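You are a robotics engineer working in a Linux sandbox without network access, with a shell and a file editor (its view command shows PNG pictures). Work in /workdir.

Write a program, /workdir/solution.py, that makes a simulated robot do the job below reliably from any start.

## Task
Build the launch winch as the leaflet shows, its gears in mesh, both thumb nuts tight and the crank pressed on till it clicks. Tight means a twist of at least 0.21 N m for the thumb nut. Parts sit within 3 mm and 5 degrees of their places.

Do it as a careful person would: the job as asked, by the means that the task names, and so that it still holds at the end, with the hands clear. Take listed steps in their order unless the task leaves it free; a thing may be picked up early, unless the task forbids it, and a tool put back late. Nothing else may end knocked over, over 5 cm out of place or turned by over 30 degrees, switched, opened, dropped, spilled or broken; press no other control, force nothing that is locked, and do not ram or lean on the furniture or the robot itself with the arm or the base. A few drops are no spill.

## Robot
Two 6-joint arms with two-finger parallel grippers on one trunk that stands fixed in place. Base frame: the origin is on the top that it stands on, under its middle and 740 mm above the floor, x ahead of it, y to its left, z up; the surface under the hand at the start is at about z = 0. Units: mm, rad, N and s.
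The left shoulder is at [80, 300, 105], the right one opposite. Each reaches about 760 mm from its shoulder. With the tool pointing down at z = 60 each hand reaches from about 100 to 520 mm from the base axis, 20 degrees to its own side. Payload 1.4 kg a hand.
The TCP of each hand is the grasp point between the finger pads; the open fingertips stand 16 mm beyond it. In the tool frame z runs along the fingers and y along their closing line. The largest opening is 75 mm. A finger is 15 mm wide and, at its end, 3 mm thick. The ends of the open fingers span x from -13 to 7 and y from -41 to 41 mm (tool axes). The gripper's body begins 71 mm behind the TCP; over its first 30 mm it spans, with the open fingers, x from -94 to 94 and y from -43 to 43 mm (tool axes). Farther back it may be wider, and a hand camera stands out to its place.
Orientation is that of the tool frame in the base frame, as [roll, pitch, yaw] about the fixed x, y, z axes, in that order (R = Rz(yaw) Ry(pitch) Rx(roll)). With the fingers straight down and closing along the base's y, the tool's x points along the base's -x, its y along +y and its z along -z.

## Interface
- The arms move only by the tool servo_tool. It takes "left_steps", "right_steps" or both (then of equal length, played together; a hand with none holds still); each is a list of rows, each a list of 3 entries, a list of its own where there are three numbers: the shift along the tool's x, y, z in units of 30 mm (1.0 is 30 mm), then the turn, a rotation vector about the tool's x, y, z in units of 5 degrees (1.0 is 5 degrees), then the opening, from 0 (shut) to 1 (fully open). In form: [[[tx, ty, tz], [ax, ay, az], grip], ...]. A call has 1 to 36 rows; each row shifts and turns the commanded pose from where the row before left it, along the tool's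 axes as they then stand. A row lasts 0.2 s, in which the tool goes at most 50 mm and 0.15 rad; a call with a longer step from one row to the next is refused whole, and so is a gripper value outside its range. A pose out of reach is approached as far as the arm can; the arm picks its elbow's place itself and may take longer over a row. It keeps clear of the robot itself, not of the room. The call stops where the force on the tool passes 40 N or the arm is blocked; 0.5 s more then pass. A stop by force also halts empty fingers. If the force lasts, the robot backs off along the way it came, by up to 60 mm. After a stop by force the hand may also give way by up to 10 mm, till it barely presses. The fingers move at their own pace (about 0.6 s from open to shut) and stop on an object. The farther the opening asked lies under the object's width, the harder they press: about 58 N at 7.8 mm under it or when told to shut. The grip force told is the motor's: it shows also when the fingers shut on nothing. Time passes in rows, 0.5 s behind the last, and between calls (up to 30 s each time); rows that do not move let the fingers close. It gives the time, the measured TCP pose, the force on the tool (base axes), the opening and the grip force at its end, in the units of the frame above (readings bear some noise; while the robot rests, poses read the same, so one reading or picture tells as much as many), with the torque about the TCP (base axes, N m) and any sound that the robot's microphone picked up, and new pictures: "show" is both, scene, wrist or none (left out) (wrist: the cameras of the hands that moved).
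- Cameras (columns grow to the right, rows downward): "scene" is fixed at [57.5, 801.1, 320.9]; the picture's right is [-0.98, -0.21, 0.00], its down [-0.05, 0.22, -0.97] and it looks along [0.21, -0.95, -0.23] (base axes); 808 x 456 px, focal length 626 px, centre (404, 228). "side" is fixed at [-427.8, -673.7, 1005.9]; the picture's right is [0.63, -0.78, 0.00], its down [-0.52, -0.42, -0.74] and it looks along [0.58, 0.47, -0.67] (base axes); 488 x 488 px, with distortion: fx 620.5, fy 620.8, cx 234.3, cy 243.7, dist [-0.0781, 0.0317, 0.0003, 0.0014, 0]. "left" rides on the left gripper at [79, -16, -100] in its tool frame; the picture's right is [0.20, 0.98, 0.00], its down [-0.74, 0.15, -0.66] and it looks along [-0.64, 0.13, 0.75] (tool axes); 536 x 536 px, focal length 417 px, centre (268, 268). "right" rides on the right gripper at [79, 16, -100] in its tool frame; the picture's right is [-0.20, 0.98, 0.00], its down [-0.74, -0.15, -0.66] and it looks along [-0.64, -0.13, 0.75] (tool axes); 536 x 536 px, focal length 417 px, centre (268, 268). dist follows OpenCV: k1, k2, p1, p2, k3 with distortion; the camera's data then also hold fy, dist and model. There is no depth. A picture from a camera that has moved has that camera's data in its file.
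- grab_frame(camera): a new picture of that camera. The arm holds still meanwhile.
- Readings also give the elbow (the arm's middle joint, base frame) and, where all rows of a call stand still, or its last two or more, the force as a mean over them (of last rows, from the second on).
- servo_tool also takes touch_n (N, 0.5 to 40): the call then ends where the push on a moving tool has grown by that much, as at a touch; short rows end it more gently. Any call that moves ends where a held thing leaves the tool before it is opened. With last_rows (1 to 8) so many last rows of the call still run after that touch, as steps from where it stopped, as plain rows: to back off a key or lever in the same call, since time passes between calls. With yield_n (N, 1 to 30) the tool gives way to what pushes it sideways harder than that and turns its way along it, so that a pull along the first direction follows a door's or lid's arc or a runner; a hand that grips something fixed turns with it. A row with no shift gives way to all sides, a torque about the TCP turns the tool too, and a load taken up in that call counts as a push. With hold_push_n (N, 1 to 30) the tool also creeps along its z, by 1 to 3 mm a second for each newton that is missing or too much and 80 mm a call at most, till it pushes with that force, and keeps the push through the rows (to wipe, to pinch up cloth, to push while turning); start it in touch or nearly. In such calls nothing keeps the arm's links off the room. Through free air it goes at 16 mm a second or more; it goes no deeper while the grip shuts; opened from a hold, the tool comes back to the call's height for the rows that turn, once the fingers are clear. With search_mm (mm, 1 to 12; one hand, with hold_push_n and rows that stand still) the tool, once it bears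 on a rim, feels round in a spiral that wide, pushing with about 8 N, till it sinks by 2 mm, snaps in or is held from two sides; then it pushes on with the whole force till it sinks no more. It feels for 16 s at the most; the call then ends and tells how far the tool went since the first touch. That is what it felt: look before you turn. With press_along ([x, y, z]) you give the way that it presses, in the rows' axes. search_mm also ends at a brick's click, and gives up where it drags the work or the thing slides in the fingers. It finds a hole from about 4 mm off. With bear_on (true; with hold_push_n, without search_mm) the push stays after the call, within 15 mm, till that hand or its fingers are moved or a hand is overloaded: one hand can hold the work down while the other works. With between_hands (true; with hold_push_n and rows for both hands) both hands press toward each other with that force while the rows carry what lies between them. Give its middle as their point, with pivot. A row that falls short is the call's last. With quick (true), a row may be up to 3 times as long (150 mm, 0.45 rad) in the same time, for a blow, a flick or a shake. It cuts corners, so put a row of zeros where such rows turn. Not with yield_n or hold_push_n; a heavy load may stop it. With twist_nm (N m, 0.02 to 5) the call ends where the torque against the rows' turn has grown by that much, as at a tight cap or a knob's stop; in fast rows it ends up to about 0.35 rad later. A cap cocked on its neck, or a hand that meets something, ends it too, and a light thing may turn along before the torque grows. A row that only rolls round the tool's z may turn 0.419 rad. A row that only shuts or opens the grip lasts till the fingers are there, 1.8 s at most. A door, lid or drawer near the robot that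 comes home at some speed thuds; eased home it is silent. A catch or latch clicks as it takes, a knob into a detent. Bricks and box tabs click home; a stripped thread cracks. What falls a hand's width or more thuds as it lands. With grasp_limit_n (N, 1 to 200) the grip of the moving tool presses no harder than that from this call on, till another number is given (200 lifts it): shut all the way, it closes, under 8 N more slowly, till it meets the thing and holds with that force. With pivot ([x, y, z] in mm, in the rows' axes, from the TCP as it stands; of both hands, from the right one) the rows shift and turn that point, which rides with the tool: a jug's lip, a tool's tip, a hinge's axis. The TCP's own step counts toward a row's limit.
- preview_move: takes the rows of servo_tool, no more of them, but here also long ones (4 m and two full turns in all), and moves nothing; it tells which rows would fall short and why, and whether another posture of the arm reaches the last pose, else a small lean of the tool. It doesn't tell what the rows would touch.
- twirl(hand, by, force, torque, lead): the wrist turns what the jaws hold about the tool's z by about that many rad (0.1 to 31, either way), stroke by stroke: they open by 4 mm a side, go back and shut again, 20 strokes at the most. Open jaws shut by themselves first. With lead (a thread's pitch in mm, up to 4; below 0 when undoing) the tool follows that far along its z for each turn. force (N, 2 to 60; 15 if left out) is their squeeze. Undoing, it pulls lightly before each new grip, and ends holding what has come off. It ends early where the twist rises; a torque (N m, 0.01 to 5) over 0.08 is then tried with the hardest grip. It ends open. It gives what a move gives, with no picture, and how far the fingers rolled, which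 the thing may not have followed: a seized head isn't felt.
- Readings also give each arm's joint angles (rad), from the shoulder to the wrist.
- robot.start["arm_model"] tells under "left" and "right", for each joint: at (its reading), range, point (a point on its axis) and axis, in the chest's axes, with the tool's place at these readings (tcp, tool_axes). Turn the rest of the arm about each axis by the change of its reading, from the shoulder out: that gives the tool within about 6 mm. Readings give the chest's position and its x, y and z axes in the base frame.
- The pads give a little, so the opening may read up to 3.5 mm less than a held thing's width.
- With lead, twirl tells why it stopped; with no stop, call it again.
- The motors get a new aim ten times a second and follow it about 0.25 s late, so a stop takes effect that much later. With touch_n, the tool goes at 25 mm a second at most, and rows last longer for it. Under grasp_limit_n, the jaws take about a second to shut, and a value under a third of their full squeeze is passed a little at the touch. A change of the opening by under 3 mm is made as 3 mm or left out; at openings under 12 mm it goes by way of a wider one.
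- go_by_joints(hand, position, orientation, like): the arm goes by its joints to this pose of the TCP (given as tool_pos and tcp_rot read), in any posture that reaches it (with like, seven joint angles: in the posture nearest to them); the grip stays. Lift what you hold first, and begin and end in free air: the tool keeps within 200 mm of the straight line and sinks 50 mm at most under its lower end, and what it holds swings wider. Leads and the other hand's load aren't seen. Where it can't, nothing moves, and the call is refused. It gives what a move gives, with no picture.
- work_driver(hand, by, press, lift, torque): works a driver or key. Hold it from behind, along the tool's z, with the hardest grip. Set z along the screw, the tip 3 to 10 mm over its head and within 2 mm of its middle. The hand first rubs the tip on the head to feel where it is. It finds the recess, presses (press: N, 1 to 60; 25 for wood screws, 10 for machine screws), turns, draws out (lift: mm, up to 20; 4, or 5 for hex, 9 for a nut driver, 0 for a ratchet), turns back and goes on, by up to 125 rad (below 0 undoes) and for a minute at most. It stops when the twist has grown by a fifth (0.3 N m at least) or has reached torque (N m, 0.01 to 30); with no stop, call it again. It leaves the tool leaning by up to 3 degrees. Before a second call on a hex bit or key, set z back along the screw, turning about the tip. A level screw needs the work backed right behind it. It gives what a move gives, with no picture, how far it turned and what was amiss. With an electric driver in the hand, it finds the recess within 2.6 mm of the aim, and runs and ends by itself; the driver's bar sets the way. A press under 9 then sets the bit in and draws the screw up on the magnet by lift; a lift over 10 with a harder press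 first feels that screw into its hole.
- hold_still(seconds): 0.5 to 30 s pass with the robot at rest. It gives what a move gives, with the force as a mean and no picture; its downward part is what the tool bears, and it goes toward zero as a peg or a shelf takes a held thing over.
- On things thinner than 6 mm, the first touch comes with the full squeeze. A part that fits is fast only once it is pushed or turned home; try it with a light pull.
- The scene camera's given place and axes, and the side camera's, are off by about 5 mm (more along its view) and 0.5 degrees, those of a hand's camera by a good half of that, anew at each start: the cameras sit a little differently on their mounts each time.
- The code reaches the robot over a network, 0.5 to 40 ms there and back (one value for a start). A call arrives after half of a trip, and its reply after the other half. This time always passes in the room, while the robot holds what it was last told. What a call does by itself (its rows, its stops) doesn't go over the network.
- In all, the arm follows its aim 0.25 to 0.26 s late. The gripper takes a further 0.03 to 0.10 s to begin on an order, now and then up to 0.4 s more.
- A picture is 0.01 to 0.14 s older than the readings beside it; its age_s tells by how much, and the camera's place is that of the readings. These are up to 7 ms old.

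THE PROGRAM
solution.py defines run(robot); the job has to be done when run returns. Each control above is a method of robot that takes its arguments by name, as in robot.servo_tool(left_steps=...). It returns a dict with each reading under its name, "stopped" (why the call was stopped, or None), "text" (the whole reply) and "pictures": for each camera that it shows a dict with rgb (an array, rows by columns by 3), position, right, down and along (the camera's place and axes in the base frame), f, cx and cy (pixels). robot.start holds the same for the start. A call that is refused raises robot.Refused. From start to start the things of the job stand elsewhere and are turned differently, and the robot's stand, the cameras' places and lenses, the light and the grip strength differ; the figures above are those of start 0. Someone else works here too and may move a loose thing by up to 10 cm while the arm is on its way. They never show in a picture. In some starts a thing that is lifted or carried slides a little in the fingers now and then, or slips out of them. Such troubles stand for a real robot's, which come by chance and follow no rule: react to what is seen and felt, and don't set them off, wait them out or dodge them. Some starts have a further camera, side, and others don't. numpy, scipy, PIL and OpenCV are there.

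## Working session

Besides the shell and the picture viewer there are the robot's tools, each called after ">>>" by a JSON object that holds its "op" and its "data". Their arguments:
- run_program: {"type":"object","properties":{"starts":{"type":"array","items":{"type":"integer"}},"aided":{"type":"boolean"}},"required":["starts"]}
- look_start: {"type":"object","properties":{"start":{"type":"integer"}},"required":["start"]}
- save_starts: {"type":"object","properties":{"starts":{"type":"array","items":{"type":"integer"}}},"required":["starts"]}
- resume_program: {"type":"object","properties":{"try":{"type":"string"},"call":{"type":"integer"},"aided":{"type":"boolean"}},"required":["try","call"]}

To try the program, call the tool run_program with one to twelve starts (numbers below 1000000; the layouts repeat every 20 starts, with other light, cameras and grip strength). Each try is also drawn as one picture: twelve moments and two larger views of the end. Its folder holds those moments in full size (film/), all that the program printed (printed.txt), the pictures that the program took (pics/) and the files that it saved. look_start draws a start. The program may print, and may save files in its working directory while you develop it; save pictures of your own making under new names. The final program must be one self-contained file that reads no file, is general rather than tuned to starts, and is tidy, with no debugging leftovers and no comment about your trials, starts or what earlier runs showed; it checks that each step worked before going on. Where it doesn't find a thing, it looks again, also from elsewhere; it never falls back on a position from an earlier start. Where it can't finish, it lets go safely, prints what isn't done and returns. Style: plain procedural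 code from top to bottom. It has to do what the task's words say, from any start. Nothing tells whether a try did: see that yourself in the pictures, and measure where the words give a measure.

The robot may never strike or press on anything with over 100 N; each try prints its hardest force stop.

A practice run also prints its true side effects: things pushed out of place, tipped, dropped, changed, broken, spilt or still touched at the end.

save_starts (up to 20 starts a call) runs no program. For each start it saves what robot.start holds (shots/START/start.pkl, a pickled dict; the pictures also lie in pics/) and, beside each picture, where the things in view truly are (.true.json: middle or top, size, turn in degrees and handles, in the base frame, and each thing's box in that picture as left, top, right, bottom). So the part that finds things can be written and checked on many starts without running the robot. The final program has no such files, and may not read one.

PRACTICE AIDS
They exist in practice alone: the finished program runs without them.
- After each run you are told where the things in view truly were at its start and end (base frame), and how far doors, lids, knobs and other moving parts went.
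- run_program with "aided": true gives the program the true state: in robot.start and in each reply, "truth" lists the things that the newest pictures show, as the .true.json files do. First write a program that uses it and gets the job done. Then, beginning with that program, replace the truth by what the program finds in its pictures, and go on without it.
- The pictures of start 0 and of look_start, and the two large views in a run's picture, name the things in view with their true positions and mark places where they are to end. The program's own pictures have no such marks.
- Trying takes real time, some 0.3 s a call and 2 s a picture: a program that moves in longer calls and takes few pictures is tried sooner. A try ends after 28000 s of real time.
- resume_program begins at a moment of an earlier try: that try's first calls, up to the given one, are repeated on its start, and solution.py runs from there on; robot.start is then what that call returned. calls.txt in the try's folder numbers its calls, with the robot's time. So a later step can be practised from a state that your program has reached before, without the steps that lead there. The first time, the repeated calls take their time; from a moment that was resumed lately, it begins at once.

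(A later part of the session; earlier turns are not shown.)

```bash
cd /workdir && cat src/f_find.py src/g_parts.py src/h_search.py
```

```text
# ---------------------------------------------------------------- finding things

BOARD_DOUBT = np.array([25.0, 25.0, 0.5, 4 * DEG])


def ring_spots(level, inner, outer):
    """The likeliest middles of a bright ring in a picture of a level plane, 1 mm to the pixel."""
    radius = np.linalg.norm(grid(18, 1), axis=1).reshape(37, 37)
    band, beside = (radius > inner) & (radius < outer), (radius > outer + 2) & (radius < 18.5)
    on, around, within = (cv2.filter2D(level, -1, np.float32(k / k.sum())) for k in (band, beside, radius < inner - 2))
    fit = on - np.maximum(around, within)
    rows, columns = np.nonzero((fit == cv2.dilate(fit, np.ones((15, 15)))) & (fit > 0.08))
    return sorted(zip(fit[rows, columns], rows, columns), reverse=True)[:6]


def board_through(eye, yellow_ray, red_ray, up):
    """The board's pose that has its two rings on these rays and this upright."""
    yellow_ring, red_ring = (-ray / (ray @ up) for ray in (yellow_ray, red_ray))
    along = unit(yellow_ring - red_ring)
    scale = (HOLES[0] - HOLES[3]) / np.linalg.norm(yellow_ring - red_ring)
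    return axes_pose([np.cross(along, up), along, up], eye + scale * yellow_ring - HOLES[0] * along - PLATE_TOP * up)


def find_board(view):
    """Finds the frame by its yellow and its red ring, and registers the picture with it."""
    eye = view.camera[:3, 3]
    x, y = np.meshgrid(*(at + np.arange(-400, 401) for at in eye[:2]), indexing='ij')
    plane = np.dstack([x, y, np.full(x.shape, PLATE_TOP)])
    pixels = project(view, view.camera, plane)
    red, green, blue = np.moveaxis(np.log(sample(view.rgb, pixels) + 8) * in_sight(view, pixels)[..., None], 2, 0)
    pairs = [(a * b, plane[i, j], plane[k, m]) for a, i, j in ring_spots(np.float32(green - blue), 8.7, 12.2)
             for b, k, m in ring_spots(np.float32(red - green), 10.0, 12.9) if abs(np.hypot(i - k, j - m) - 120) < 16]
    before = world.state, world.doubt, world.board_found
    for _, yellow_ring, red_ring in sorted(pairs, key=lambda pair: -pair[0])[:3]:
        boards = [board_through(eye, yellow_ring - eye, red_ring - eye, unit(Z + lean))
                  for lean in 0.05 * np.array([0 * X, X, -X, Y, -Y])]
        if not world.board_found:
            world.state = np.r_[world.state[:-4], boards[0][:2, 3], 0, heading(boards[0][:3, 0])]
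            world.doubt = np.pad(world.doubt[:-4, :-4], (0, 4)) + np.diag(np.r_[np.zeros(2 * ARM_STATES), BOARD_DOUBT ** 2])
            world.board_found = True
        if register(view, [inverse(view.camera) @ board for board in boards]):
            return True
        world.state, world.doubt, world.board_found = before
        place_view(view)
    return False
# ---------------------------------------------------------------- finding the parts

# The parts that a blob of each colour may belong to, and the blob's least and greatest area in square mm.
BLOBS = {'orange': (('bridge',), 900, 9000), 'blue': (('blue gear',), 400, 4500),
         'green': (('green gear',), 400, 4500), 'red': (('drum', 'crank'), 50, 4500),
         'yellow': (('nut', 'pinion'), 150, 2600), 'white': (('short spacer', 'tall spacer'), 50, 750)}
COLOUR = {kind: colour for colour, (kinds, _, _) in BLOBS.items() for kind in kinds}
# The tilts, in degrees, at which a part may lie other than upright.
TILTS = {'axle': (90,), 'pinion': (98,), 'short spacer': (90, 30), 'tall spacer': (90, 30), 'bridge': (180,),
         'blue gear': (15, 121, 180), 'green gear': (15, 128, 180), 'drum': (15, 120, 180), 'nut': (18, 48, 90, 180)}
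SURE, LIKELY = 0.82, 0.58
NEAR = 240.0


def balance_white(view):
    """Takes the mat's colour in a registered picture as this camera's grey."""
    spots = carry(board_pose(), at_height(grid(1, 0.04) * (BOARD_HALF - 12) + BOARD_MIDDLE, BOARD_TOP))
    pixels = project(view, view.camera, spots)
    pixels = pixels[in_sight(view, pixels) & (distance_to('frame', board_pose(), spots) > 25)]
    if len(pixels) > 80:
        view.arm.grey = np.median(np.log(sample(view.rgb, pixels[None])[0] + 8), axis=0)


def paints(view):
    """Which pixels have each of the parts' colours."""
    red, green, blue = np.moveaxis(np.float32(np.log(view.rgb + 8) - view.arm.grey), 2, 0)
    warm, lime = red - green, green - blue
    light = cv2.morphologyEx(blue, cv2.MORPH_TOPHAT, np.ones((33, 33), np.uint8))
    masks = dict(blue=(warm < -0.3) & (lime < -0.35), green=(warm < -0.35) & (lime > 0.18),
                 red=(warm > 0.65) & (lime < 0.4), orange=(warm > 0.45) & (lime > 0.55),
                 yellow=(warm < 0.5) & (warm > -0.1) & (lime > 0.68),
                 white=(light > 0.25) & (blue > 0) & (np.abs(warm) < 0.13) & (np.abs(lime) < 0.2),
                 black=(green < -0.7) & (np.abs(warm) < 0.3) & (np.abs(lime) < 0.35))
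    return {colour: mask & ~view.mask for colour, mask in masks.items()}


def silhouette(view, kind, T):
    mask = np.zeros(view.size, np.uint8)
    for p in solids(kind):
        points = carry(T, np.vstack([at_height(outline(p)[::2], height) for height in (p.low, p.high)]))
        if carry(inverse(view.camera), points)[:, 2].min() > 10:
            fill(mask, hull(project(view, view.camera, points)))
    return mask > 0


def grown(mask, by):
    return cv2.dilate(np.uint8(mask), np.ones((2 * by + 1, 2 * by + 1), np.uint8)) > 0


def covered_by(view, things):
    return np.any([view.mask] + [grown(silhouette(view, kind, T), 2) for kind, T in things if kind != 'frame'], axis=0)


def robot_mask(view):
    """Where the trunk, the arms' feet and the other arm are in a picture."""
    balls = [(*point, 60) for point in np.linspace((0, 0, 10), (-150, 0, 450), 12)]
    for arm in world.arms.values():
        tool, links, _ = chain(arm, joints_now(arm))
        corners = [links[0] * [1, 1, 0], *links[1:3 if arm is view.arm else None]]
        balls += [(*point, 48) for a, b in zip(corners, corners[1:]) for point in np.linspace(a, b, 8)]
        if arm is not view.arm:
            balls += [(*carry(tool, ball[:3]), ball[3] + 12) for ball in moving_balls(arm)[::3]]
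    mask = np.zeros(view.size, np.uint8)
    for *point, radius in balls:
        depth = carry(inverse(view.camera), point)[2]
        if depth > 1.5 * radius:
            cv2.circle(mask, np.int32(project(view, view.camera, point)).tolist(), int(radius * view.focal / depth), 1, -1)
    return mask > 0


def colour_match(view, kind, T, hidden):
    """The share of a part that has its colour, less the share of its surroundings that has it."""
    if kind not in COLOUR:
        return 1.0
    shape, paint = silhouette(view, kind, T), view.paints[COLOUR[kind]]
    halo = grown(shape, 5) & ~grown(shape, 2)
    if kind == 'crank':
        paint = paint | view.paints['black'] & shape
    inside, outside = ((paint & area & ~hidden).sum() / max((area & ~hidden).sum(), 20) for area in (shape, halo))
    if COLOUR[kind] == 'white':
        points = part_balls(kind, T)[:, :3]
        top = 0.8 * points[points[:, 2] > points[:, 2].max() - 3] + 0.2 * carry(T, middle_of(kind))
        top[:, 2] += 0.1 * np.ptp(points[:, 2])
        inside = sample(np.float32(paint), project(view, view.camera, top)[None]).mean()
    return inside - 2 * outside


def middle_of(kind):
    return np.array([0, 0, max(p.high for p in solids(kind)) / 2])


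def place_of(part):
    return carry(part.pose, middle_of(part.kind))


def is_level(T):
    return abs(T[2, 2]) > 0.999


def laid(view, kind, T):
    """The pose slid along the line of sight till the part rests on what is under it."""
    ray = unit(carry(T, middle_of(kind)) - view.camera[:3, 3])
    points = part_balls(kind, T)[:, :3]
    slides = np.arange(-80.0, 120.0, 4.0)
    for _ in range(2):
        moved = points + slides[:, None, None] * ray
        first = slides[np.argmax((moved[..., 2] - support_at(kind, moved)).min(1) < 0.5)]
        slides = first + np.arange(-4.0, 0.1, 0.25)
    return shifted(T, first * ray)


def support_at(kind, points):
    """The height of what may bear a part at these points."""
    x, y, _ = np.moveaxis(np.abs(carry(inverse(board_pose()), points) - (BRIDGE_REST if kind == 'bridge' else 0)), -1, 0)
    if kind == 'bridge':
        return ground_at(points) + (x < 20) * (y < 90) * (BRIDGE_REST[2] - BOARD_TOP)
    return ground_at(points) + (x < 35) * (y < 119) * (PLATE_TOP - BOARD_TOP)


def rests(kind):
    """The ways in which a part may lie, in lots, the likeliest lot first."""
    step = 15 if kind in ('crank', 'bridge', 'pinion', 'axle') else 30
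    headings = [spin(Z, yaw) for yaw in np.arange(0, 360, step) * DEG]
    if kind == 'crank':
        return [[turn @ spin(Y, 12 * DEG) @ spin(X, roll * DEG) for turn in headings for roll in (92, -92)] + headings,
                [turn @ spin(Y, -40 * DEG) @ spin(X, np.pi) for turn in headings]]
    level = headings if kind == 'bridge' else headings[:1]
    return [level, [turn @ spin(Y, tilt * DEG) for tilt in TILTS[kind] for turn in (headings if tilt < 180 else level)]]


def guesses_at(view, kind, turns, pixel):
    """A part in each of these orientations, on the ground where its colour lies at this pixel."""
    poses = []
    for turn in turns:
        anchor = np.array([KNOB, 0, 29]) if kind == 'crank' else middle_of(kind)
        anchor = anchor * (0.6 if teeth_of(kind) else 1.8 if COLOUR.get(kind) == 'white' and is_level(turn) else 1)
        spot = on_level(view, pixel, BOARD_TOP + carry(turn, anchor)[2] - part_balls(kind, turn)[:, 2].min())
        poses.append(laid(view, kind, pose(spot) @ turn @ pose(-anchor)))
    return poses


def in_own_axes(T, spread):
    """The covariance, in a pose's own axes, for shifts and turns of this spread along the base's."""
    R = np.kron(np.eye(2), T[:3, :3])
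    return R.T @ np.diag(np.square(spread)) @ R


def teeth_of(kind):
    return [p.teeth for p in SHAPES[kind] if p.teeth]


def matched(view, kind, poses, others, reach):
    """These poses, each shifted to where its edges show best; the best first."""
    trials = []
    for T in poses:
        points, ways = visible_edges(view, view.camera, kind, T, others)
        if len(points) > 12:
            score, moved = best_shift(view, inverse(view.camera) @ T, points, ways, reach, max(1.0, reach / 6))
            trials.append((score, shifted(T, carry(view.camera @ moved, middle_of(kind)) - carry(T, middle_of(kind)))))
    return [T for _, T in sorted(trials, key=lambda trial: -trial[0])]


def fit_part(view, kind, T, doubt, others, centre=None):
    """Fits a part's edges, trying each way that its teeth may stand. Gives its pose and the share of edges found."""
    def sights(at):
        return [(view, view.camera, *visible_edges(view, view.camera, kind, at, others))]

    teeth = teeth_of(kind)
    rounds = [np.arange(-2, 3) / 5 / teeth[0], np.arange(-3, 4) / 28][:len(teeth)] if teeth else [np.zeros(1)]
    centre, found = T if centre is None else centre, 0.0
    for turns, reach, reaches in zip(rounds, (2, 0), ((4, 3, 2, 2), (2, 2))):
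        for start in matched(view, kind, [T @ spin(Z, 2 * np.pi * turn) for turn in turns], others, reach)[:1]:
            turn = spin(Z, offset(centre, start)[5] if teeth else 0)
            R = np.kron(np.eye(2), turn[:3, :3])
            centre, doubt = centre @ turn, R.T @ doubt @ R
            T, _, found = fit_edges(sights, start, doubt, reaches, centre)
    return T, found


def fit_lying(view, kind, poses, others, hidden, reach):
    """The best of these guesses for a part on the ground, fitted: its merit, kind and pose."""
    fits, height = [(0.0, kind, None)], 1.5 if view.registered else 3.5
    for T in matched(view, kind, poses, others, reach)[:3]:
        for _ in range(1 if is_level(T) else 2):
            tilt = 0.3 * DEG if is_level(T) else 8 * DEG
            lying = laid(view, kind, aligned(T, np.sign(T[2, 2]) * Z) if is_level(T) else T)
            T, found = fit_part(view, kind, lying, in_own_axes(lying, (4, 4, height, tilt, tilt, 8 * DEG)), others)
        lifted = abs(carry(T, middle_of(kind))[2] - carry(laid(view, kind, T), middle_of(kind))[2])
        off_colour = max(0.65 - colour_match(view, kind, T, hidden), 0)
        fits.append((found - 0.8 * off_colour - 0.02 * min(lifted, 6) - 0.04 * (T[2, 2] < 0.999), kind, T))
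    return max(fits, key=lambda fit: fit[0])


def fit_blob(view, kinds, blob, others, hidden):
    """The part that best explains a blob of colour: its merit, kind and pose."""
    pixel = np.argwhere(blob).mean(0)[::-1]
    reach = 6 * view.focal / np.linalg.norm(on_level(view, pixel, 20) - view.camera[:3, 3])
    known = [part for part in world.parts if not part.fixed and (silhouette(view, part.kind, part.pose) & blob).any()]
    whole = not (grown(blob, 2) & view.mask).any() and not blob[[0, -1]].any() and not blob[:, [0, -1]].any()
    fits = []
    for lot in (None, 0, 1)[:3 if whole else 2]:
        for kind in kinds:
            poses = ([part.pose for part in known if part.kind == kind] if lot is None
                     else guesses_at(view, kind, rests(kind)[lot], pixel))
            fits.append(fit_lying(view, kind, poses, others, hidden, reach))
        best = max(fits, key=lambda fit: fit[0])
        if best[0] > (SURE if whole else LIKELY) and (lot is not None or COLOUR[kinds[0]] != 'white'):
            break
    return best


def blobs_of(view, colour, taken):
    """The blobs of a colour that are of a part's size, near enough, and not explained yet."""
    kinds, least, most = BLOBS[colour]
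    paint = cv2.morphologyEx(np.uint8(view.paints[colour]), cv2.MORPH_CLOSE, np.ones((3, 3), np.uint8))
    count, labels, stats, pixels = cv2.connectedComponentsWithStats(paint)
    for label in np.argsort(-stats[1:, cv2.CC_STAT_AREA]) + 1:
        spot = on_level(view, pixels[label], 20)
        away, size = spot - view.camera[:3, 3], stats[label, cv2.CC_STAT_AREA]
        area = size * ((away @ view.camera[:3, 2]) / view.focal) ** 2 * (unit(away) @ view.camera[:3, 2])
        if size > 40 and least < area < most and np.linalg.norm(away) < 450 and taken[labels == label].mean() < 0.6:
            if room_in_bounds(np.eye(4)[None], np.r_[spot, 0][None])[0] > -25:
                yield labels == label, area


def new_part(kind, T, merit=LIKELY, view=0, distance=500.0):
    """A loose part, with how well, in which picture and from how far it was seen."""
    return SimpleNamespace(kind=kind, pose=T, fixed=False, merit=merit, view=view, distance=distance)


def note_part(view, merit, kind, T):
    """Enters a find in the list of parts, unless it was seen better before."""
    find = new_part(kind, T, merit, view.number, np.linalg.norm(carry(T, middle_of(kind)) - view.camera[:3, 3]))
    same = [part for part in world.parts if not part.fixed and COLOUR.get(part.kind) == COLOUR.get(kind)
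            and np.linalg.norm(place_of(part) - place_of(find)) < (60 if kind == 'bridge' else 18)]
    if not same:
        world.parts.append(find)
    elif find.distance < NEAR or find.merit - find.distance / 1000 > same[0].merit - same[0].distance / 1000:
        vars(same[0]).update(vars(find))
    else:
        same[0].view = view.number


def loose_parts(kind):
    return [part for part in world.parts if part.kind == kind and not part.fixed]


def forget(part):
    world.parts = [other for other in world.parts if other is not part]


def plainly_shown(view, part):
    """Whether a part's place is in the picture, near, and not hidden."""
    points = part_balls(part.kind, part.pose)[:, :3]
    shown = in_sight(view, project(view, view.camera, points))
    for kind, T in things_in(view, but=part):
        shown &= ~hidden_by(kind, T, view.camera[:3, 3], points, 1.0)
    return shown.mean() > (0.4 if part.kind == 'bridge' else 0.8) and np.linalg.norm(place_of(part) - view.camera[:3, 3]) < 330


def see_parts(view):
    """Brings the list of loose parts up to date with a picture."""
    taken = robot_mask(view)
    for colour, (kinds, _, _) in BLOBS.items():
        loose = [part for part in world.parts if not part.fixed and part.kind in kinds]
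        others = [(kind, T) for kind, T in things_in(view) if not any(T is part.pose for part in loose)]
        hidden = covered_by(view, others) | frame_marks(view)
        explained = taken | hidden
        for blob, area in blobs_of(view, colour, explained):
            fitting = [kind for kind in kinds if colour != 'red' or (kind == 'drum') == (area > 450)]
            merit, kind, T = fit_blob(view, fitting, blob, others, hidden)
            if merit > LIKELY:
                note_part(view, merit, kind, T)
                explained |= grown(silhouette(view, kind, T), 3)
        for part in loose:
            if part.view != view.number and plainly_shown(view, part):
                nearer = np.linalg.norm(place_of(part) - view.camera[:3, 3]) < part.distance
                if colour_match(view, part.kind, part.pose, hidden) < 0.15 or nearer and part.merit < 0.7:
                    forget(part)


def frame_marks(view):
    """Where the frame's rings and posts are in a picture."""
    mask = np.zeros(view.size, np.uint8)
    marks = [prism(15, PLATE_TOP, PLATE_TOP, (0, y)) for y in HOLES[::3]] + [prism(9, PLATE_TOP, STUD_TOP, (0, y)) for y in POSTS]
    for p in marks:
        points = carry(board_pose(), np.vstack([at_height(outline(p), height) for height in (p.low, p.high)]))
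        if carry(inverse(view.camera), points)[:, 2].min() > 10:
            fill(mask, hull(project(view, view.camera, points)))
    return mask > 0


def stands_at(view, kind, T, others, tilt=2 * DEG):
    """Fits a part that should stand at this pose, held at its foot. Gives its pose and its merit."""
    T, found = fit_part(view, kind, T, np.diag(np.r_[0.6, 0.6, 1.5, tilt, tilt, 8 * DEG] ** 2), others)
    return T, found - 0.8 * max(0.5 - colour_match(view, kind, T, covered_by(view, others)), 0)


def see_axles(view):
    """Checks the holes of the rack for axles."""
    for at in RACK:
        T = board_pose() @ pose((*at, BOARD_TOP))
        there = [part for part in world.parts if part.kind == 'axle' and np.linalg.norm(part.pose[:3, 3] - T[:3, 3]) < 8]
        part = there[0] if there else new_part('axle', T)
        distance = np.linalg.norm(place_of(part) - view.camera[:3, 3])
        others = things_in(view, but=part)
        shown, every = visible_edges(view, view.camera, 'axle', T, others)[0], edges_of('axle', T, view.camera[:3, 3])[0]
        if distance < 300 and len(shown) > 0.4 * len(every):
            T, merit = stands_at(view, 'axle', T, others)
            if merit > 0.7:
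                note_part(view, merit, 'axle', T)
            elif merit < 0.4:
                forget(part)
# ---------------------------------------------------------------- looking about

def outlooks(arm):
    """High poses from which the hand's camera overlooks the table."""
    tools = []
    for swing in SIDE[arm.hand] * np.arange(-100, 41, 20) * DEG:
        for radius, height, lean in ((230, 180, 0), (260, 210, 15), (330, 145, 0), (370, 175, 15), (450, 140, 20)):
            spot = arm.points[0] * [1, 1, 0] + (radius * np.cos(swing), radius * np.sin(swing), height)
            tools += [pose(spot) @ tool_turn(swing, lean * DEG) @ spin(Z, roll * DEG) for roll in (-105, -70, -35, 0, 35, 70, 105)]
    tools = np.array(tools)
    joints = readings_for(arm, tools)
    fitting = leeway(arm, joints) > JOINT_MARGIN
    return tools[fitting][free_room(arm, joints[fitting], hand_balls(arm, FULL_OPENING)) > 25]


def spots_in_sight(view, camera, spots, far=400):
    """Which of these spots on the table the camera shows near enough, with room round them."""
    away = spots - camera[:3, 3]
    seen = (np.linalg.norm(away, axis=1) < far) & (unit(away)[:, 2] < -0.45) & (away @ camera[:3, 2] > 50)
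    for shift in ((18, 18, 0), (18, -18, 0), (-18, 18, 0), (-18, -18, 0), (0, 0, 40)):
        seen &= in_sight(view, project(view, camera, spots + shift))
    return seen


def best_outlook(spots, weights, arms):
    """The arm and the pose that show most of the weighted spots, for little travel."""
    options = []
    for arm in arms:
        now = tool_now(arm)
        for tool in outlooks(arm):
            camera = tool @ camera_mount(arm)
            nearness = 1.4 - np.linalg.norm(spots - camera[:3, 3], axis=1) / 500
            shown = (weights * nearness)[spots_in_sight(arm.lens, camera, spots)].sum()
            way = np.linalg.norm(tool[:3, 3] - now[:3, 3]) + 150 * np.linalg.norm(offset(now, tool)[3:]) + 300 * arm.parked
            options.append((shown / (1 + way / 1500) * world.chance.uniform(0.85, 1), arm, tool))
    return max(options, key=lambda option: option[0])[1:]


def look_over(spots, weights, arms=None):
    """Takes the picture that shows most of the weighted spots, and lowers the weights of those it shows."""
    arm, tool = best_outlook(spots, weights, arms or world.arms.values())
    weights[spots_in_sight(arm.lens, tool @ camera_mount(arm), spots)] *= 0.08
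    arm.grip = 1.0
    travel(arm, tool)
    return look(arm)


def table_spots():
    """Spots on the table where a part may lie."""
    spots = at_height(grid(700, 20), 10)
    spots = spots[(spots[:, 0] > -30) & (spots[:, 0] < 560)]
    if world.board_found:
        spots = spots[room_in_bounds(np.array([pose(spot) for spot in spots]), np.zeros((1, 4))) > -10]
    return spots


def get_bearings():
    """Finds the board, and lets each camera see the frame well so that its arm's model is corrected."""
    spots = table_spots()
    weights = np.exp(-((spots[:, 0] - 280) / 130) ** 2 - (spots[:, 1] / 400) ** 2)
    for _ in range(14):
        if not world.board_found:
            look_over(spots, weights)
    if not world.board_found:
        raise Trouble('the frame is not to be found')
    if not loose_parts('bridge'):
        world.parts.append(new_part('bridge', board_pose() @ pose(BRIDGE_REST)))
    for arm in sorted(world.arms.values(), key=lambda arm: arm.parked):
        marks = [(0, y, PLATE_TOP) for y in (*HOLES, *HOLES[::3], *POSTS)]
        weights, good = np.ones(len(marks)), 0
        for _ in range(6):
            if good < 2:
                good += look_over(carry(board_pose(), marks), weights, [arm]).registered
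                weights += 0.1 * world.chance.random(len(marks))


def likely_spots():
    """The spots on the table, weighted by how near to the board they are."""
    spots = table_spots()
    margin = np.abs(carry(inverse(board_pose()), spots)[:, :2] - BOARD_MIDDLE) - BOARD_HALF
    return spots, np.exp(-(np.maximum(margin.max(1), 0) / 90) ** 2)


def survey():
    """Looks the board and its surroundings over, so that all that stands there is known."""
    spots, weights = likely_spots()
    for _ in range(10):
        if weights.mean() > 0.09:
            look_over(spots, weights)


def look_closely(point):
    """Takes a picture of a point from near by."""
    options = []
    for arm in world.arms.values():
        tools = np.array([pose(point + up * Z) @ tool_turn(yaw, lean * DEG) @ pose(aside * X) for yaw in ANY_WAY
                          for lean, up, aside in ((4, 60, 25), (4, 90, 45), (20, 70, 30), (32, 80, 40), (-10, 90, 50))])
        joints = readings_for(arm, tools)
        fitting = leeway(arm, joints) > JOINT_MARGIN
        for tool, room in zip(tools[fitting], free_room(arm, joints[fitting], hand_balls(arm, FULL_OPENING)) if fitting.any() else ()):
            eye = (tool @ camera_mount(arm))[:3, 3]
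            hidden = any(hidden_by(kind, T, eye, point[None], 3.0)[0] for kind, T in obstacles() if np.linalg.norm(T[:3, 3] - point) > 30)
            if room > 18:
                cost = np.linalg.norm(eye - point) / 100 + hidden + 0.3 * arm.parked + world.chance.uniform(0, 0.5)
                options.append((cost + 0.2 * np.linalg.norm(offset(tool_now(arm), tool)[3:]), arm, tool))
    if not options:
        raise Trouble('the place is out of reach')
    _, arm, tool = min(options, key=lambda option: option[0])
    arm.grip = 1.0
    travel(arm, tool)
    return look(arm)


def inspect(part):
    """Looks closely at a part that was seen from afar, and forgets it if it isn't there."""
    if look_closely(place_of(part)).number != part.view:
        forget(part)
    part.distance = min(part.distance, NEAR)


def locate(kind, toward):
    """A loose part of this kind, the nearer to this point the better; looks about for one if none is known."""
    spots, weights = likely_spots()
    if world.missed is not None:
        weights += 8 * np.exp(-(np.linalg.norm((spots - world.missed)[:, :2], axis=1) / 100) ** 2)
    if kind == 'axle':
        weights += 8 * (np.linalg.norm(spots - carry(board_pose(), (*RACK[1], 0)), axis=1) < 60)
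    for _ in range(22):
        if loose_parts(kind):
            return max(loose_parts(kind), key=lambda part: part.merit - part.distance / 1500
                       - np.linalg.norm(place_of(part) - toward) / 1000)
        twins = [part for part in world.parts if not part.fixed and part.distance > NEAR and 'spacer' in part.kind]
        if twins and 'spacer' in kind:
            inspect(twins[0])
        else:
            look_over(spots, weights)
    raise Trouble(f'no {kind} is to be found')
```

```bash
cd /workdir && cat src/i_plan.py src/j_hands.py src/k_fit.py
```

```text
# ---------------------------------------------------------------- planning a carry

ANY_WAY, LENGTHWISE = np.arange(0, 360, 15) * DEG, np.array([0, 180]) * DEG


def grip(width, height, beyond, at=0.0, turn=None, headings=ANY_WAY):
    """A place to hold a part by: its width, its axes in the part's, and how far beyond the TCP it lies."""
    return SimpleNamespace(width=width, frame=pose((at, 0, height), 0 * Z if turn is None else turn), beyond=beyond,
                           headings=headings, flat=turn is not None)


GRIPS = {
    'axle': [grip(10, 52, 5), grip(10, 60, 11)],
    'pinion': [grip(15.8, 50, 5), grip(10, 75, 11)],
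    'short spacer': [grip(18, 5.5, 11.5)],
    'tall spacer': [grip(18, 11, 8)],
    'blue gear': [grip(16, 33, 5), grip(16, 38, 9)],
    'green gear': [grip(16, 28, 7.5), grip(16, 31, 10)],
    'drum': [grip(38.2, 25.6, 7), grip(38.2, 25.6, 10)],
    'bridge': [grip(26, 4, beyond, turn=Z * np.pi / 2, headings=LENGTHWISE) for beyond in (8, 11)],
    'nut': [grip(27, 9.4, 9.5)],
    'crank': [grip(12.8, 30, 11, KNOB), grip(21, 12, 8, headings=LENGTHWISE),
              *[grip(17.6, 9, 9, turn=X * side * np.pi / 2, headings=LENGTHWISE) for side in (1, -1)]],
}
LEANS, BEST_LEAN = range(-128, 129, 8), 8 * DEG
GAP, HOVER = 7.0, 24.0


def make_goal(T, entry, headings=ANY_WAY, leans=LEANS, swing=(0,), period=0.0):
    """Where a part is to go, how far above that it starts to engage, and how it may be turned and held there.

    If its turn about its own axis matters, period tells after what angle it fits again.
    """
    return SimpleNamespace(at=inverse(board_pose()) @ T, entry=entry, headings=headings, leans=leans, swing=swing,
                           period=period)


def goal_pose(goal):
    return board_pose() @ goal.at


def plain_pose(part):
    """A part's pose without the turn about its own axis, where that doesn't matter for a grasp."""
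    if part.kind in ('bridge', 'crank') or part.pose[2, 2] < -0.9:
        return part.pose
    return aligned(pose(part.pose[:3, 3]), part.pose[:3, 2])


def way_out(tools):
    """The direction nearest to straight up in which the open fingers can leave a part."""
    closing = tools[..., :3, 1]
    return unit(Z - closing * closing[..., 2:])


def moved_out(tools, distance):
    tools = tools.copy()
    tools[..., :3, 3] += distance * way_out(tools)
    return tools


def awkwardness(arm, stages, opening, things):
    """A cost for each of many tool poses, taken through these stages; inf where out of reach or blocked."""
    balls = hand_balls(arm, opening)
    tips, rest = balls[balls[:, 2] > 8], balls[balls[:, 2] <= 8]
    joints = [readings_for(arm, tools) for tools in stages]
    slack = np.min([leeway(arm, each) for each in joints], axis=0)
    costs = np.where(slack > JOINT_MARGIN, 0.15 / np.maximum(slack, 0.01), np.inf)
    room = np.full(len(costs), 30.0)
    for tools, each in zip(stages, joints):
        live = np.isfinite(costs)
        if live.any():
            at = tools[live]
            room[live] = np.min([room[live], room_from(things, at, rest), room_over_ground(at, rest),
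                                 room_in_bounds(at, rest) + 8, room_from_robot(arm, each[live], balls) + 5], axis=0)
            touching = np.minimum(room_from(things, at, tips), room_over_ground(at, tips)) < 0.2
            costs[np.flatnonzero(live)[touching | (room[live] < 2.5)]] = np.inf
    lean = np.arctan2(-stages[0][:, 2, 0], -stages[0][:, 2, 2])
    return costs + 6 / np.maximum(room, 1) + np.abs(lean - BEST_LEAN) / (32 * DEG) + 3 * np.abs(stages[0][:, 2, 1])


def best_place(arm, in_hand, width, goal, things):
    """The cost and the part's pose for the best way to bring it, held like this, to its goal."""
    seats = np.array([turned_about(goal_pose(goal), goal_pose(goal)[:3, 3], angle * Z) for angle in goal.headings])
    tools = seats @ inverse(in_hand)
    stages = [shifted(tools, up * Z) for up in np.linspace(0, goal.entry + HOVER, 3 + int(goal.entry / 20))]
    stages += [seats @ spin(Z, angle) @ inverse(in_hand) for angle in goal.swing if angle]
    costs = awkwardness(arm, stages, width + GAP, things)
    lens = SimpleNamespace(**vars(arm.lens))
    lens.mask = hand_mask(lens, arm, width)
    marks = carry(board_pose(), edges_of('frame', np.eye(4), 500 * Z)[0][::4])
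    for i in np.flatnonzero(np.isfinite(costs)):
        camera = shifted(tools[i], goal.entry * Z) @ camera_mount(arm)
        near = np.linalg.norm(marks - camera[:3, 3], axis=1) < 300
        costs[i] += 20 / (10 + (in_sight(lens, project(lens, camera, marks)) & near).sum())
    return costs.min(), seats[costs.argmin()]


def best_carry(part, goal, arms=None, but=None):
    """The easiest way for one hand to take a part to its goal, or None."""
    things, plain, best = obstacles(but or part), plain_pose(part), None
    options = [(abs(lean * DEG - BEST_LEAN) / (16 * DEG) * is_level(plain) + 0.6 * min(rank, 1), rank, lean, hold)
               for lean in goal.leans for rank, hold in enumerate(GRIPS[part.kind])]
    for least, rank, lean, hold in sorted(options, key=lambda option: option[0]):
        if best and best.cost < least + 0.9:
            break
        tools = plain @ hold.frame @ np.array([tool_turn(yaw, lean * DEG) for yaw in hold.headings]) @ pose(-hold.beyond * Z)
        tools = tools[(tools[:, 2, 2] < -0.5) & (np.abs(tools[:, 2, 1]) < 0.5)]
        for arm in (arms or world.arms.values()) if len(tools) else ():
            lack = np.maximum(1.2 - room_over_ground(tools, hand_balls(arm, hold.width + 2 * GAP)[:24]), 0)
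            picks = moved_out(tools, lack[:, None])
            fitting = (lack < 3.5) & (room_from([(part.kind, plain)], picks, hand_balls(arm, hold.width + 3)) > 0.5)
            if not fitting.any():
                continue
            picks, lack = picks[fitting], lack[fitting]
            costs = awkwardness(arm, [moved_out(picks, up) for up in (0, 18, 40)], hold.width + 2 * GAP, things)
            alike = picks[:, :3, 0] @ tool_now(arm)[:3, 0]
            costs += 0.6 * min(rank, 1) + lack / 4 + 0.2 * (1 - alike) - 0.7 * (alike > np.cos(6 * DEG))
            for i in np.argsort(costs)[:3 if part.kind in ('crank', 'bridge') else 1]:
                if costs[i] < (best.cost if best else np.inf):
                    cost = costs[i] + best_place(arm, inverse(picks[i]) @ plain, hold.width, goal, things)[0]
                    if cost < (best.cost if best else np.inf):
                        best = SimpleNamespace(cost=cost, arm=arm, grasp=inverse(plain) @ picks[i], hold=hold)
    return best


def free_spots(part):
    """Spots on the mat where a part has room round it."""
    spots = np.array([board_pose() @ pose((*xy, BOARD_TOP)) for xy in BOARD_MIDDLE + grid(300, 20)
                      if (np.abs(xy - BOARD_MIDDLE) < BOARD_HALF - 45).all()])
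    girth = max(p.radius for p in solids(part.kind)) if part.pose[2, 2] > 0.5 else 30
    return spots[room_from(obstacles(but=part), spots, np.array([[0, 0, 8, girth], [0, 0, 40, girth]])) > 22, :3, 3]


def resting(kind, turn, spot):
    """A part in this orientation with its middle over a spot that it rests on."""
    T = pose(-carry(turn, middle_of(kind))) @ turn
    return shifted(T, spot - part_balls(kind, T)[:, 2].min() * Z)


def best_relay(part, goal):
    """A carry to a free spot from where the part can go on to its goal, and that spot's goal; or None."""
    def reach(point):
        return np.array([np.linalg.norm((point - arm.points[0])[:2]) for arm in world.arms.values()])

    def stretch(spot):
        ends = place_of(part), goal_pose(goal)[:3, 3]
        return sum(np.maximum(reach(spot), reach(end)).min() + 0.3 * abs(reach(spot)[reach(end).argmin()] - 320)
                   for end in ends) + 0.1 * np.linalg.norm(spot - ends[0])

    lying = pose(turn=turn_of(plain_pose(part)))
    foot = list(world.arms.values())[reach(goal_pose(goal)[:3, 3]).argmin()].points[0]
    tried, relays = [], []
    for spot in sorted(free_spots(part), key=stretch):
        if len(tried) == 8 or relays and len(tried) > 1:
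            break
        if any(np.linalg.norm(spot - other) < 55 for other in tried):
            continue
        tried.append(spot)
        stops = [make_goal(pose(spot), 0)] if part.kind not in ('axle', 'crank', 'bridge') else []
        for way in (0, np.pi) if lying[2, 2] < 0.5 else ():
            turn = spin(Z, heading(spot - foot) + way - heading(lying[:3, 2])) @ lying
            stops.append(make_goal(resting(part.kind, turn, spot), 0, headings=(0,), period=2 * np.pi))
        for stop in stops:
            second = best_carry(new_part(part.kind, goal_pose(stop)), goal, but=part)
            first = second and best_carry(part, stop)
            if first:
                relays.append((first.cost + 2 * second.cost, first, stop))
    return min(relays, key=lambda relay: relay[0])[1:] if relays else None
# ---------------------------------------------------------------- taking hold

def centred(in_hand, hold):
    """The axes of the held spot once the fingers have shut on it, and the part's pose in the hand then."""
    T = in_hand @ hold.frame
    T = aligned(T, unit(T[:3, 2] * [1, 0, 1]))
    T[1, 3] = 0
    spot = axes_pose([np.cross(Y, T[:3, 2]), Y, T[:3, 2]], T[:3, 3])
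    if hold.flat:
        T = spot @ spin(Z, np.pi * (T[1, 1] < 0))
    return spot, T @ inverse(hold.frame)


def doubt_about(spot, T, spread):
    """The covariance, in a pose's own axes, for shifts and turns of this spread in another spot's axes."""
    M = inverse(T) @ spot
    A = np.kron(np.eye(2), M[:3, :3])
    A[:3, 3:] = np.cross(M[:3, 3], M[:3, :3].T).T
    return A @ np.diag(np.square(spread)) @ A.T


def slides_seen(view, kind, in_hand, spot, down):
    """The poses that a part has most likely slid or swung to between the fingers."""
    mount = camera_mount(view.arm)
    points, ways = edges_of(kind, in_hand, mount[:3, 3])
    shown = ~hidden_by(kind, in_hand, mount[:3, 3], carry(in_hand, points), -0.15)
    points, ways = (each[shown][::1 + shown.sum() // 130] for each in (points, ways))
    down = unit(down * [1, 0, 1])
    shifts = np.array([way * (down + aside * np.cross(Y, down)) for way in np.arange(-6, 26, 0.8) for aside in np.arange(-3, 4) * 0.06])
    trials = []
    for angle in np.arange(-30, 31, 1.5):
        T = spot @ spin(Y, angle * DEG) @ inverse(spot) @ in_hand
        normals = pixels_and_normals(view, inverse(T) @ mount, points, ways)[1]
        moved = carry(T, points) + shifts[:, None]
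        pixels, weights = project(view, mount, moved), before_hand(view, mount, moved) * rarity(normals)
        step = np.linalg.norm(sample(view.tones, pixels + 1.5 * normals) - sample(view.tones, pixels - 1.5 * normals), axis=2)
        scores = (np.minimum(step, 1.0) * weights).sum(1) / (weights.sum(1) + 0.2) - 0.001 * abs(angle)
        trials.append((scores.max(), shifted(T, shifts[scores.argmax()])))
    return [T for _, T in sorted(trials, key=lambda trial: -trial[0])[:3]]


def measure_held(view):
    """Fits the held part in the picture, also where it has slid in the fingers."""
    held = view.arm.held
    tool, others = view.camera @ inverse(camera_mount(view.arm)), things_in(view, but=held)
    yaw = 0.4 if held.hold.flat else 5

    def fit(start, centre, slide, turn):
        spot, centre = centred(centre, held.hold)
        doubt = doubt_about(spot, centre, (slide, 0.3, slide, 0.4 * DEG, turn * DEG, yaw * DEG))
        T, found = fit_part(view, held.kind, tool @ start, doubt, others, tool @ centre)
        return found, inverse(tool) @ T

    held.found, T = fit(held.pose, held.taken, 1.0, 1.5)
    if held.found < 0.7:
        starts = slides_seen(view, held.kind, held.pose, centred(held.pose, held.hold)[0], -tool[2, :3])
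        found, slid = max([fit(start, start, 1.0, 2.0) for start in starts] + [(0, T)], key=lambda each: each[0])
        if found > max(held.found + 0.15, 0.55):
            held.found, held.taken, T = found, slid, slid
    if held.found > 0.45:
        held.pose = T


def look(arm, about=True):
    """Takes a picture and brings what is known of the arm, its load and (if asked) the loose parts up to date."""
    view = photograph(arm)
    if arm.held:
        measure_held(view)
    view.registered = world.board_found and register(view) > 0 or arm.grey is None and find_board(view)
    if view.registered:
        arm.slip = view.camera @ inverse(true_tool(arm, view.joints) @ camera_mount(arm))
        balance_white(view)
    view.camera = tool_now(arm) @ camera_mount(arm)
    if arm.grey is not None:
        view.paints = paints(view)
        if about:
            see_parts(view)
            see_axles(view)
    return view


def held_pose(arm):
    return tool_now(arm) @ arm.held.pose


def seen_again(view, part):
    """The part as a close picture shows it. If the frame is out of sight, its height corrects the arm's."""
    seen = [other for other in loose_parts(part.kind) if other.view == view.number
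            and np.linalg.norm(place_of(other) - place_of(part)) < 130]
    if not any(other is part for other in seen):
        world.missed = place_of(part)
        if part.view != view.number:
            forget(part)
    if not seen:
        raise Trouble(f'the {part.kind} is not where it was')
    part = min(seen, key=lambda other: np.linalg.norm(place_of(other) - place_of(part)))
    points = part_balls(part.kind, part.pose)[:, :3]
    gap = (points[:, 2] - support_at(part.kind, points)).min() - 0.4
    if not view.registered and abs(gap) < 7:
        view.arm.slip, part.pose = shifted(view.arm.slip, -gap * Z), shifted(part.pose, -gap * Z)
    return part


def pick_up(part, goal, plan):
    """Takes a part by the planned grasp, after a close look, and lifts it clear."""
    arm, kind = plan.arm, part.kind
    for _ in range(4):
        arm.grip = (plan.hold.width + 2 * GAP + 16) / FULL_OPENING
        travel(arm, moved_out(plain_pose(part) @ plan.grasp, 40))
        part = seen_again(look(arm), part)
        plan = best_carry(part, goal, [arm]) if part.kind == kind else None
        if plan is None:
            raise Trouble(f'the {kind} cannot be taken as it lies')
        tool = plain_pose(part) @ plan.grasp
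        if miss(arm, moved_out(tool, 40)) < 20:
            break
    else:
        raise Trouble(f'the {kind} does not hold still')
    arm.grip = (plan.hold.width + 2 * GAP) / FULL_OPENING
    glide(arm, moved_out(tool, 28))
    for out in (12, 4, 0, 0):
        if miss(arm, tool) > 1.0 and feel(arm, moved_out(tool, out), 4, 9):
            rise(arm, 2)
            if miss(arm, tool) > 6:
                raise Trouble(f'the fingers met something over the {kind}')
            break
    in_hand = centred(inverse(tool_now(arm)) @ part.pose, plan.hold)[1]
    arm.held = SimpleNamespace(kind=kind, pose=in_hand, taken=in_hand, hold=plan.hold, found=0.0,
                               fingers=finger_depths(arm, plan.hold.width))
    forget(part)
    set_opening(arm, 0)
    if holding(arm):
        look(arm, about=False)
        glide(arm, moved_out(tool_now(arm), 18), 6)
        glide(arm, moved_out(tool_now(arm), 22))
    if not holding(arm):
        raise Trouble(f'the {kind} is not in the fingers')


def let_go(arm, up):
    """Opens the fingers and lifts the hand clear; the part is taken to be where it was held."""
    part = new_part(arm.held.kind, held_pose(arm))
    set_opening(arm, arm.held.hold.width + GAP)
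    arm.held = None
    world.parts.append(part)
    glide(arm, moved_out(tool_now(arm), up), 8)
    return part
# ---------------------------------------------------------------- fitting a part

def tool_over(arm, goal, height, aside=(0, 0)):
    """The tool's pose, near its present one, that has the held part this high over its place."""
    seat = goal_pose(goal)
    T = aligned(held_pose(arm), seat[:3, 2])
    if goal.period:
        T = T @ spin(Z, wrapped(offset(T, seat)[5], goal.period))
    T[:3, 3] = seat[:3, 3] + (*aside, height)
    return T @ inverse(arm.held.pose)


def height_over(arm, goal):
    return held_pose(arm)[2, 3] - goal_pose(goal)[2, 3]


def off_line(arm, goal, aside=(0, 0)):
    """How far the held part's foot is from being in line with its place, in mm; turns count as well."""
    gap = offset(held_pose(arm), tool_over(arm, goal, height_over(arm, goal), aside) @ arm.held.pose)
    lever = 90 if arm.held.kind == 'bridge' else 35
    return max(np.linalg.norm(gap[:3]), lever * np.linalg.norm(gap[3:]))


def bring(arm, goal):
    """Carries the held part to high over its place; again if it has slid in the fingers meanwhile."""
    for _ in range(4):
        taken = arm.held.taken
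        cost, seat = best_place(arm, arm.held.pose, arm.held.hold.width, goal, obstacles())
        if not np.isfinite(cost):
            raise Trouble(f'the {arm.held.kind} cannot be set down as it is held')
        travel(arm, shifted(seat, (goal.entry + HOVER) * Z) @ inverse(arm.held.pose))
        look(arm, about=False)
        if not holding(arm):
            raise Trouble(f'the {arm.held.kind} has left the fingers')
        if arm.held.taken is taken or miss(arm, tool_over(arm, goal, goal.entry + HOVER)) < 10:
            return


def line_up(arm, goal, aside):
    """Comes down in steps to just over where the part engages, correcting by a picture at each."""
    for gap, within in ((14, 0), (8, 0), (4.5, 0.7), (3.5, 0.8), (3, 0.9), (2.5, 1.0), (2.5, 1.2), (2.5, 0)):
        if gap > height_over(arm, goal) - goal.entry + 2 and gap > 5:
            continue
        target = tool_over(arm, goal, goal.entry + gap, aside)
        if gap < 5:
            target = between(tool_over_here(arm, goal, goal.entry + gap), target, 0.75)
        if feel(arm, target, 4, 8):
            rise(arm, 8)
        look(arm, about=False)
        if off_line(arm, goal, aside) < within:
            break


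def tool_over_here(arm, goal, height):
    return shifted(tool_now(arm), (height - height_over(arm, goal)) * Z)


def lower(arm, goal, height, pace, push):
    """Lowers the held part straight down to this height over its place; tells whether it met something first."""
    return feel(arm, tool_over_here(arm, goal, height), pace, push)


def engage(arm, goal):
    """Gets the held part into its hole or onto its shaft, trying a little aside if it stays on the rim."""
    for aside in [(0, 0), (0, 0), (1.2, 0), (-0.6, 1.1), (-0.6, -1.1), (0, 0)]:
        line_up(arm, goal, aside)
        if not lower(arm, goal, goal.entry - 6, 1.5, 7) or height_over(arm, goal) < goal.entry - 3.5:
            return
        rise(arm, 11, 6)
        look(arm, about=False)
    raise Trouble(f'the {arm.held.kind} does not go in')


def wiggle(arm, angle):
    """Turns the held part to and fro about its own axis."""
    part, tool = held_pose(arm), tool_now(arm)
    turns = [turned_about(tool, part[:3, 3], part[:3, 2] * angle * share) for share in (0.5, 1, 0.5, 0, -0.5, -1, -0.5, 0)]
    send(arm, rows_to(arm, turns, 1.0), twist_nm=0.8)


def slide_home(arm, goal):
    """Lowers an engaged part till it sits, working it to and fro where it sticks."""
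    for attempt in range(7):
        if height_over(arm, goal) > 13:
            lower(arm, goal, 11, 4, 12)
        lower(arm, goal, -3, 1.5, 7)
        look(arm, about=False)
        if height_over(arm, goal) < 1.8:
            rise(arm, 1.5)
            return
        rise(arm, 2)
        wiggle(arm, (1 if arm.held.kind == 'bridge' else 7) * DEG)
    raise Trouble(f'the {arm.held.kind} does not go home')


def put_down(arm, goal):
    """Sets the held part down on a free spot."""
    bring(arm, goal)
    feel(arm, tool_over(arm, goal, 8), 4, 8)
    lower(arm, goal, -6, 1.5, 5)
    rise(arm, 1)
    return let_go(arm, 40)
```

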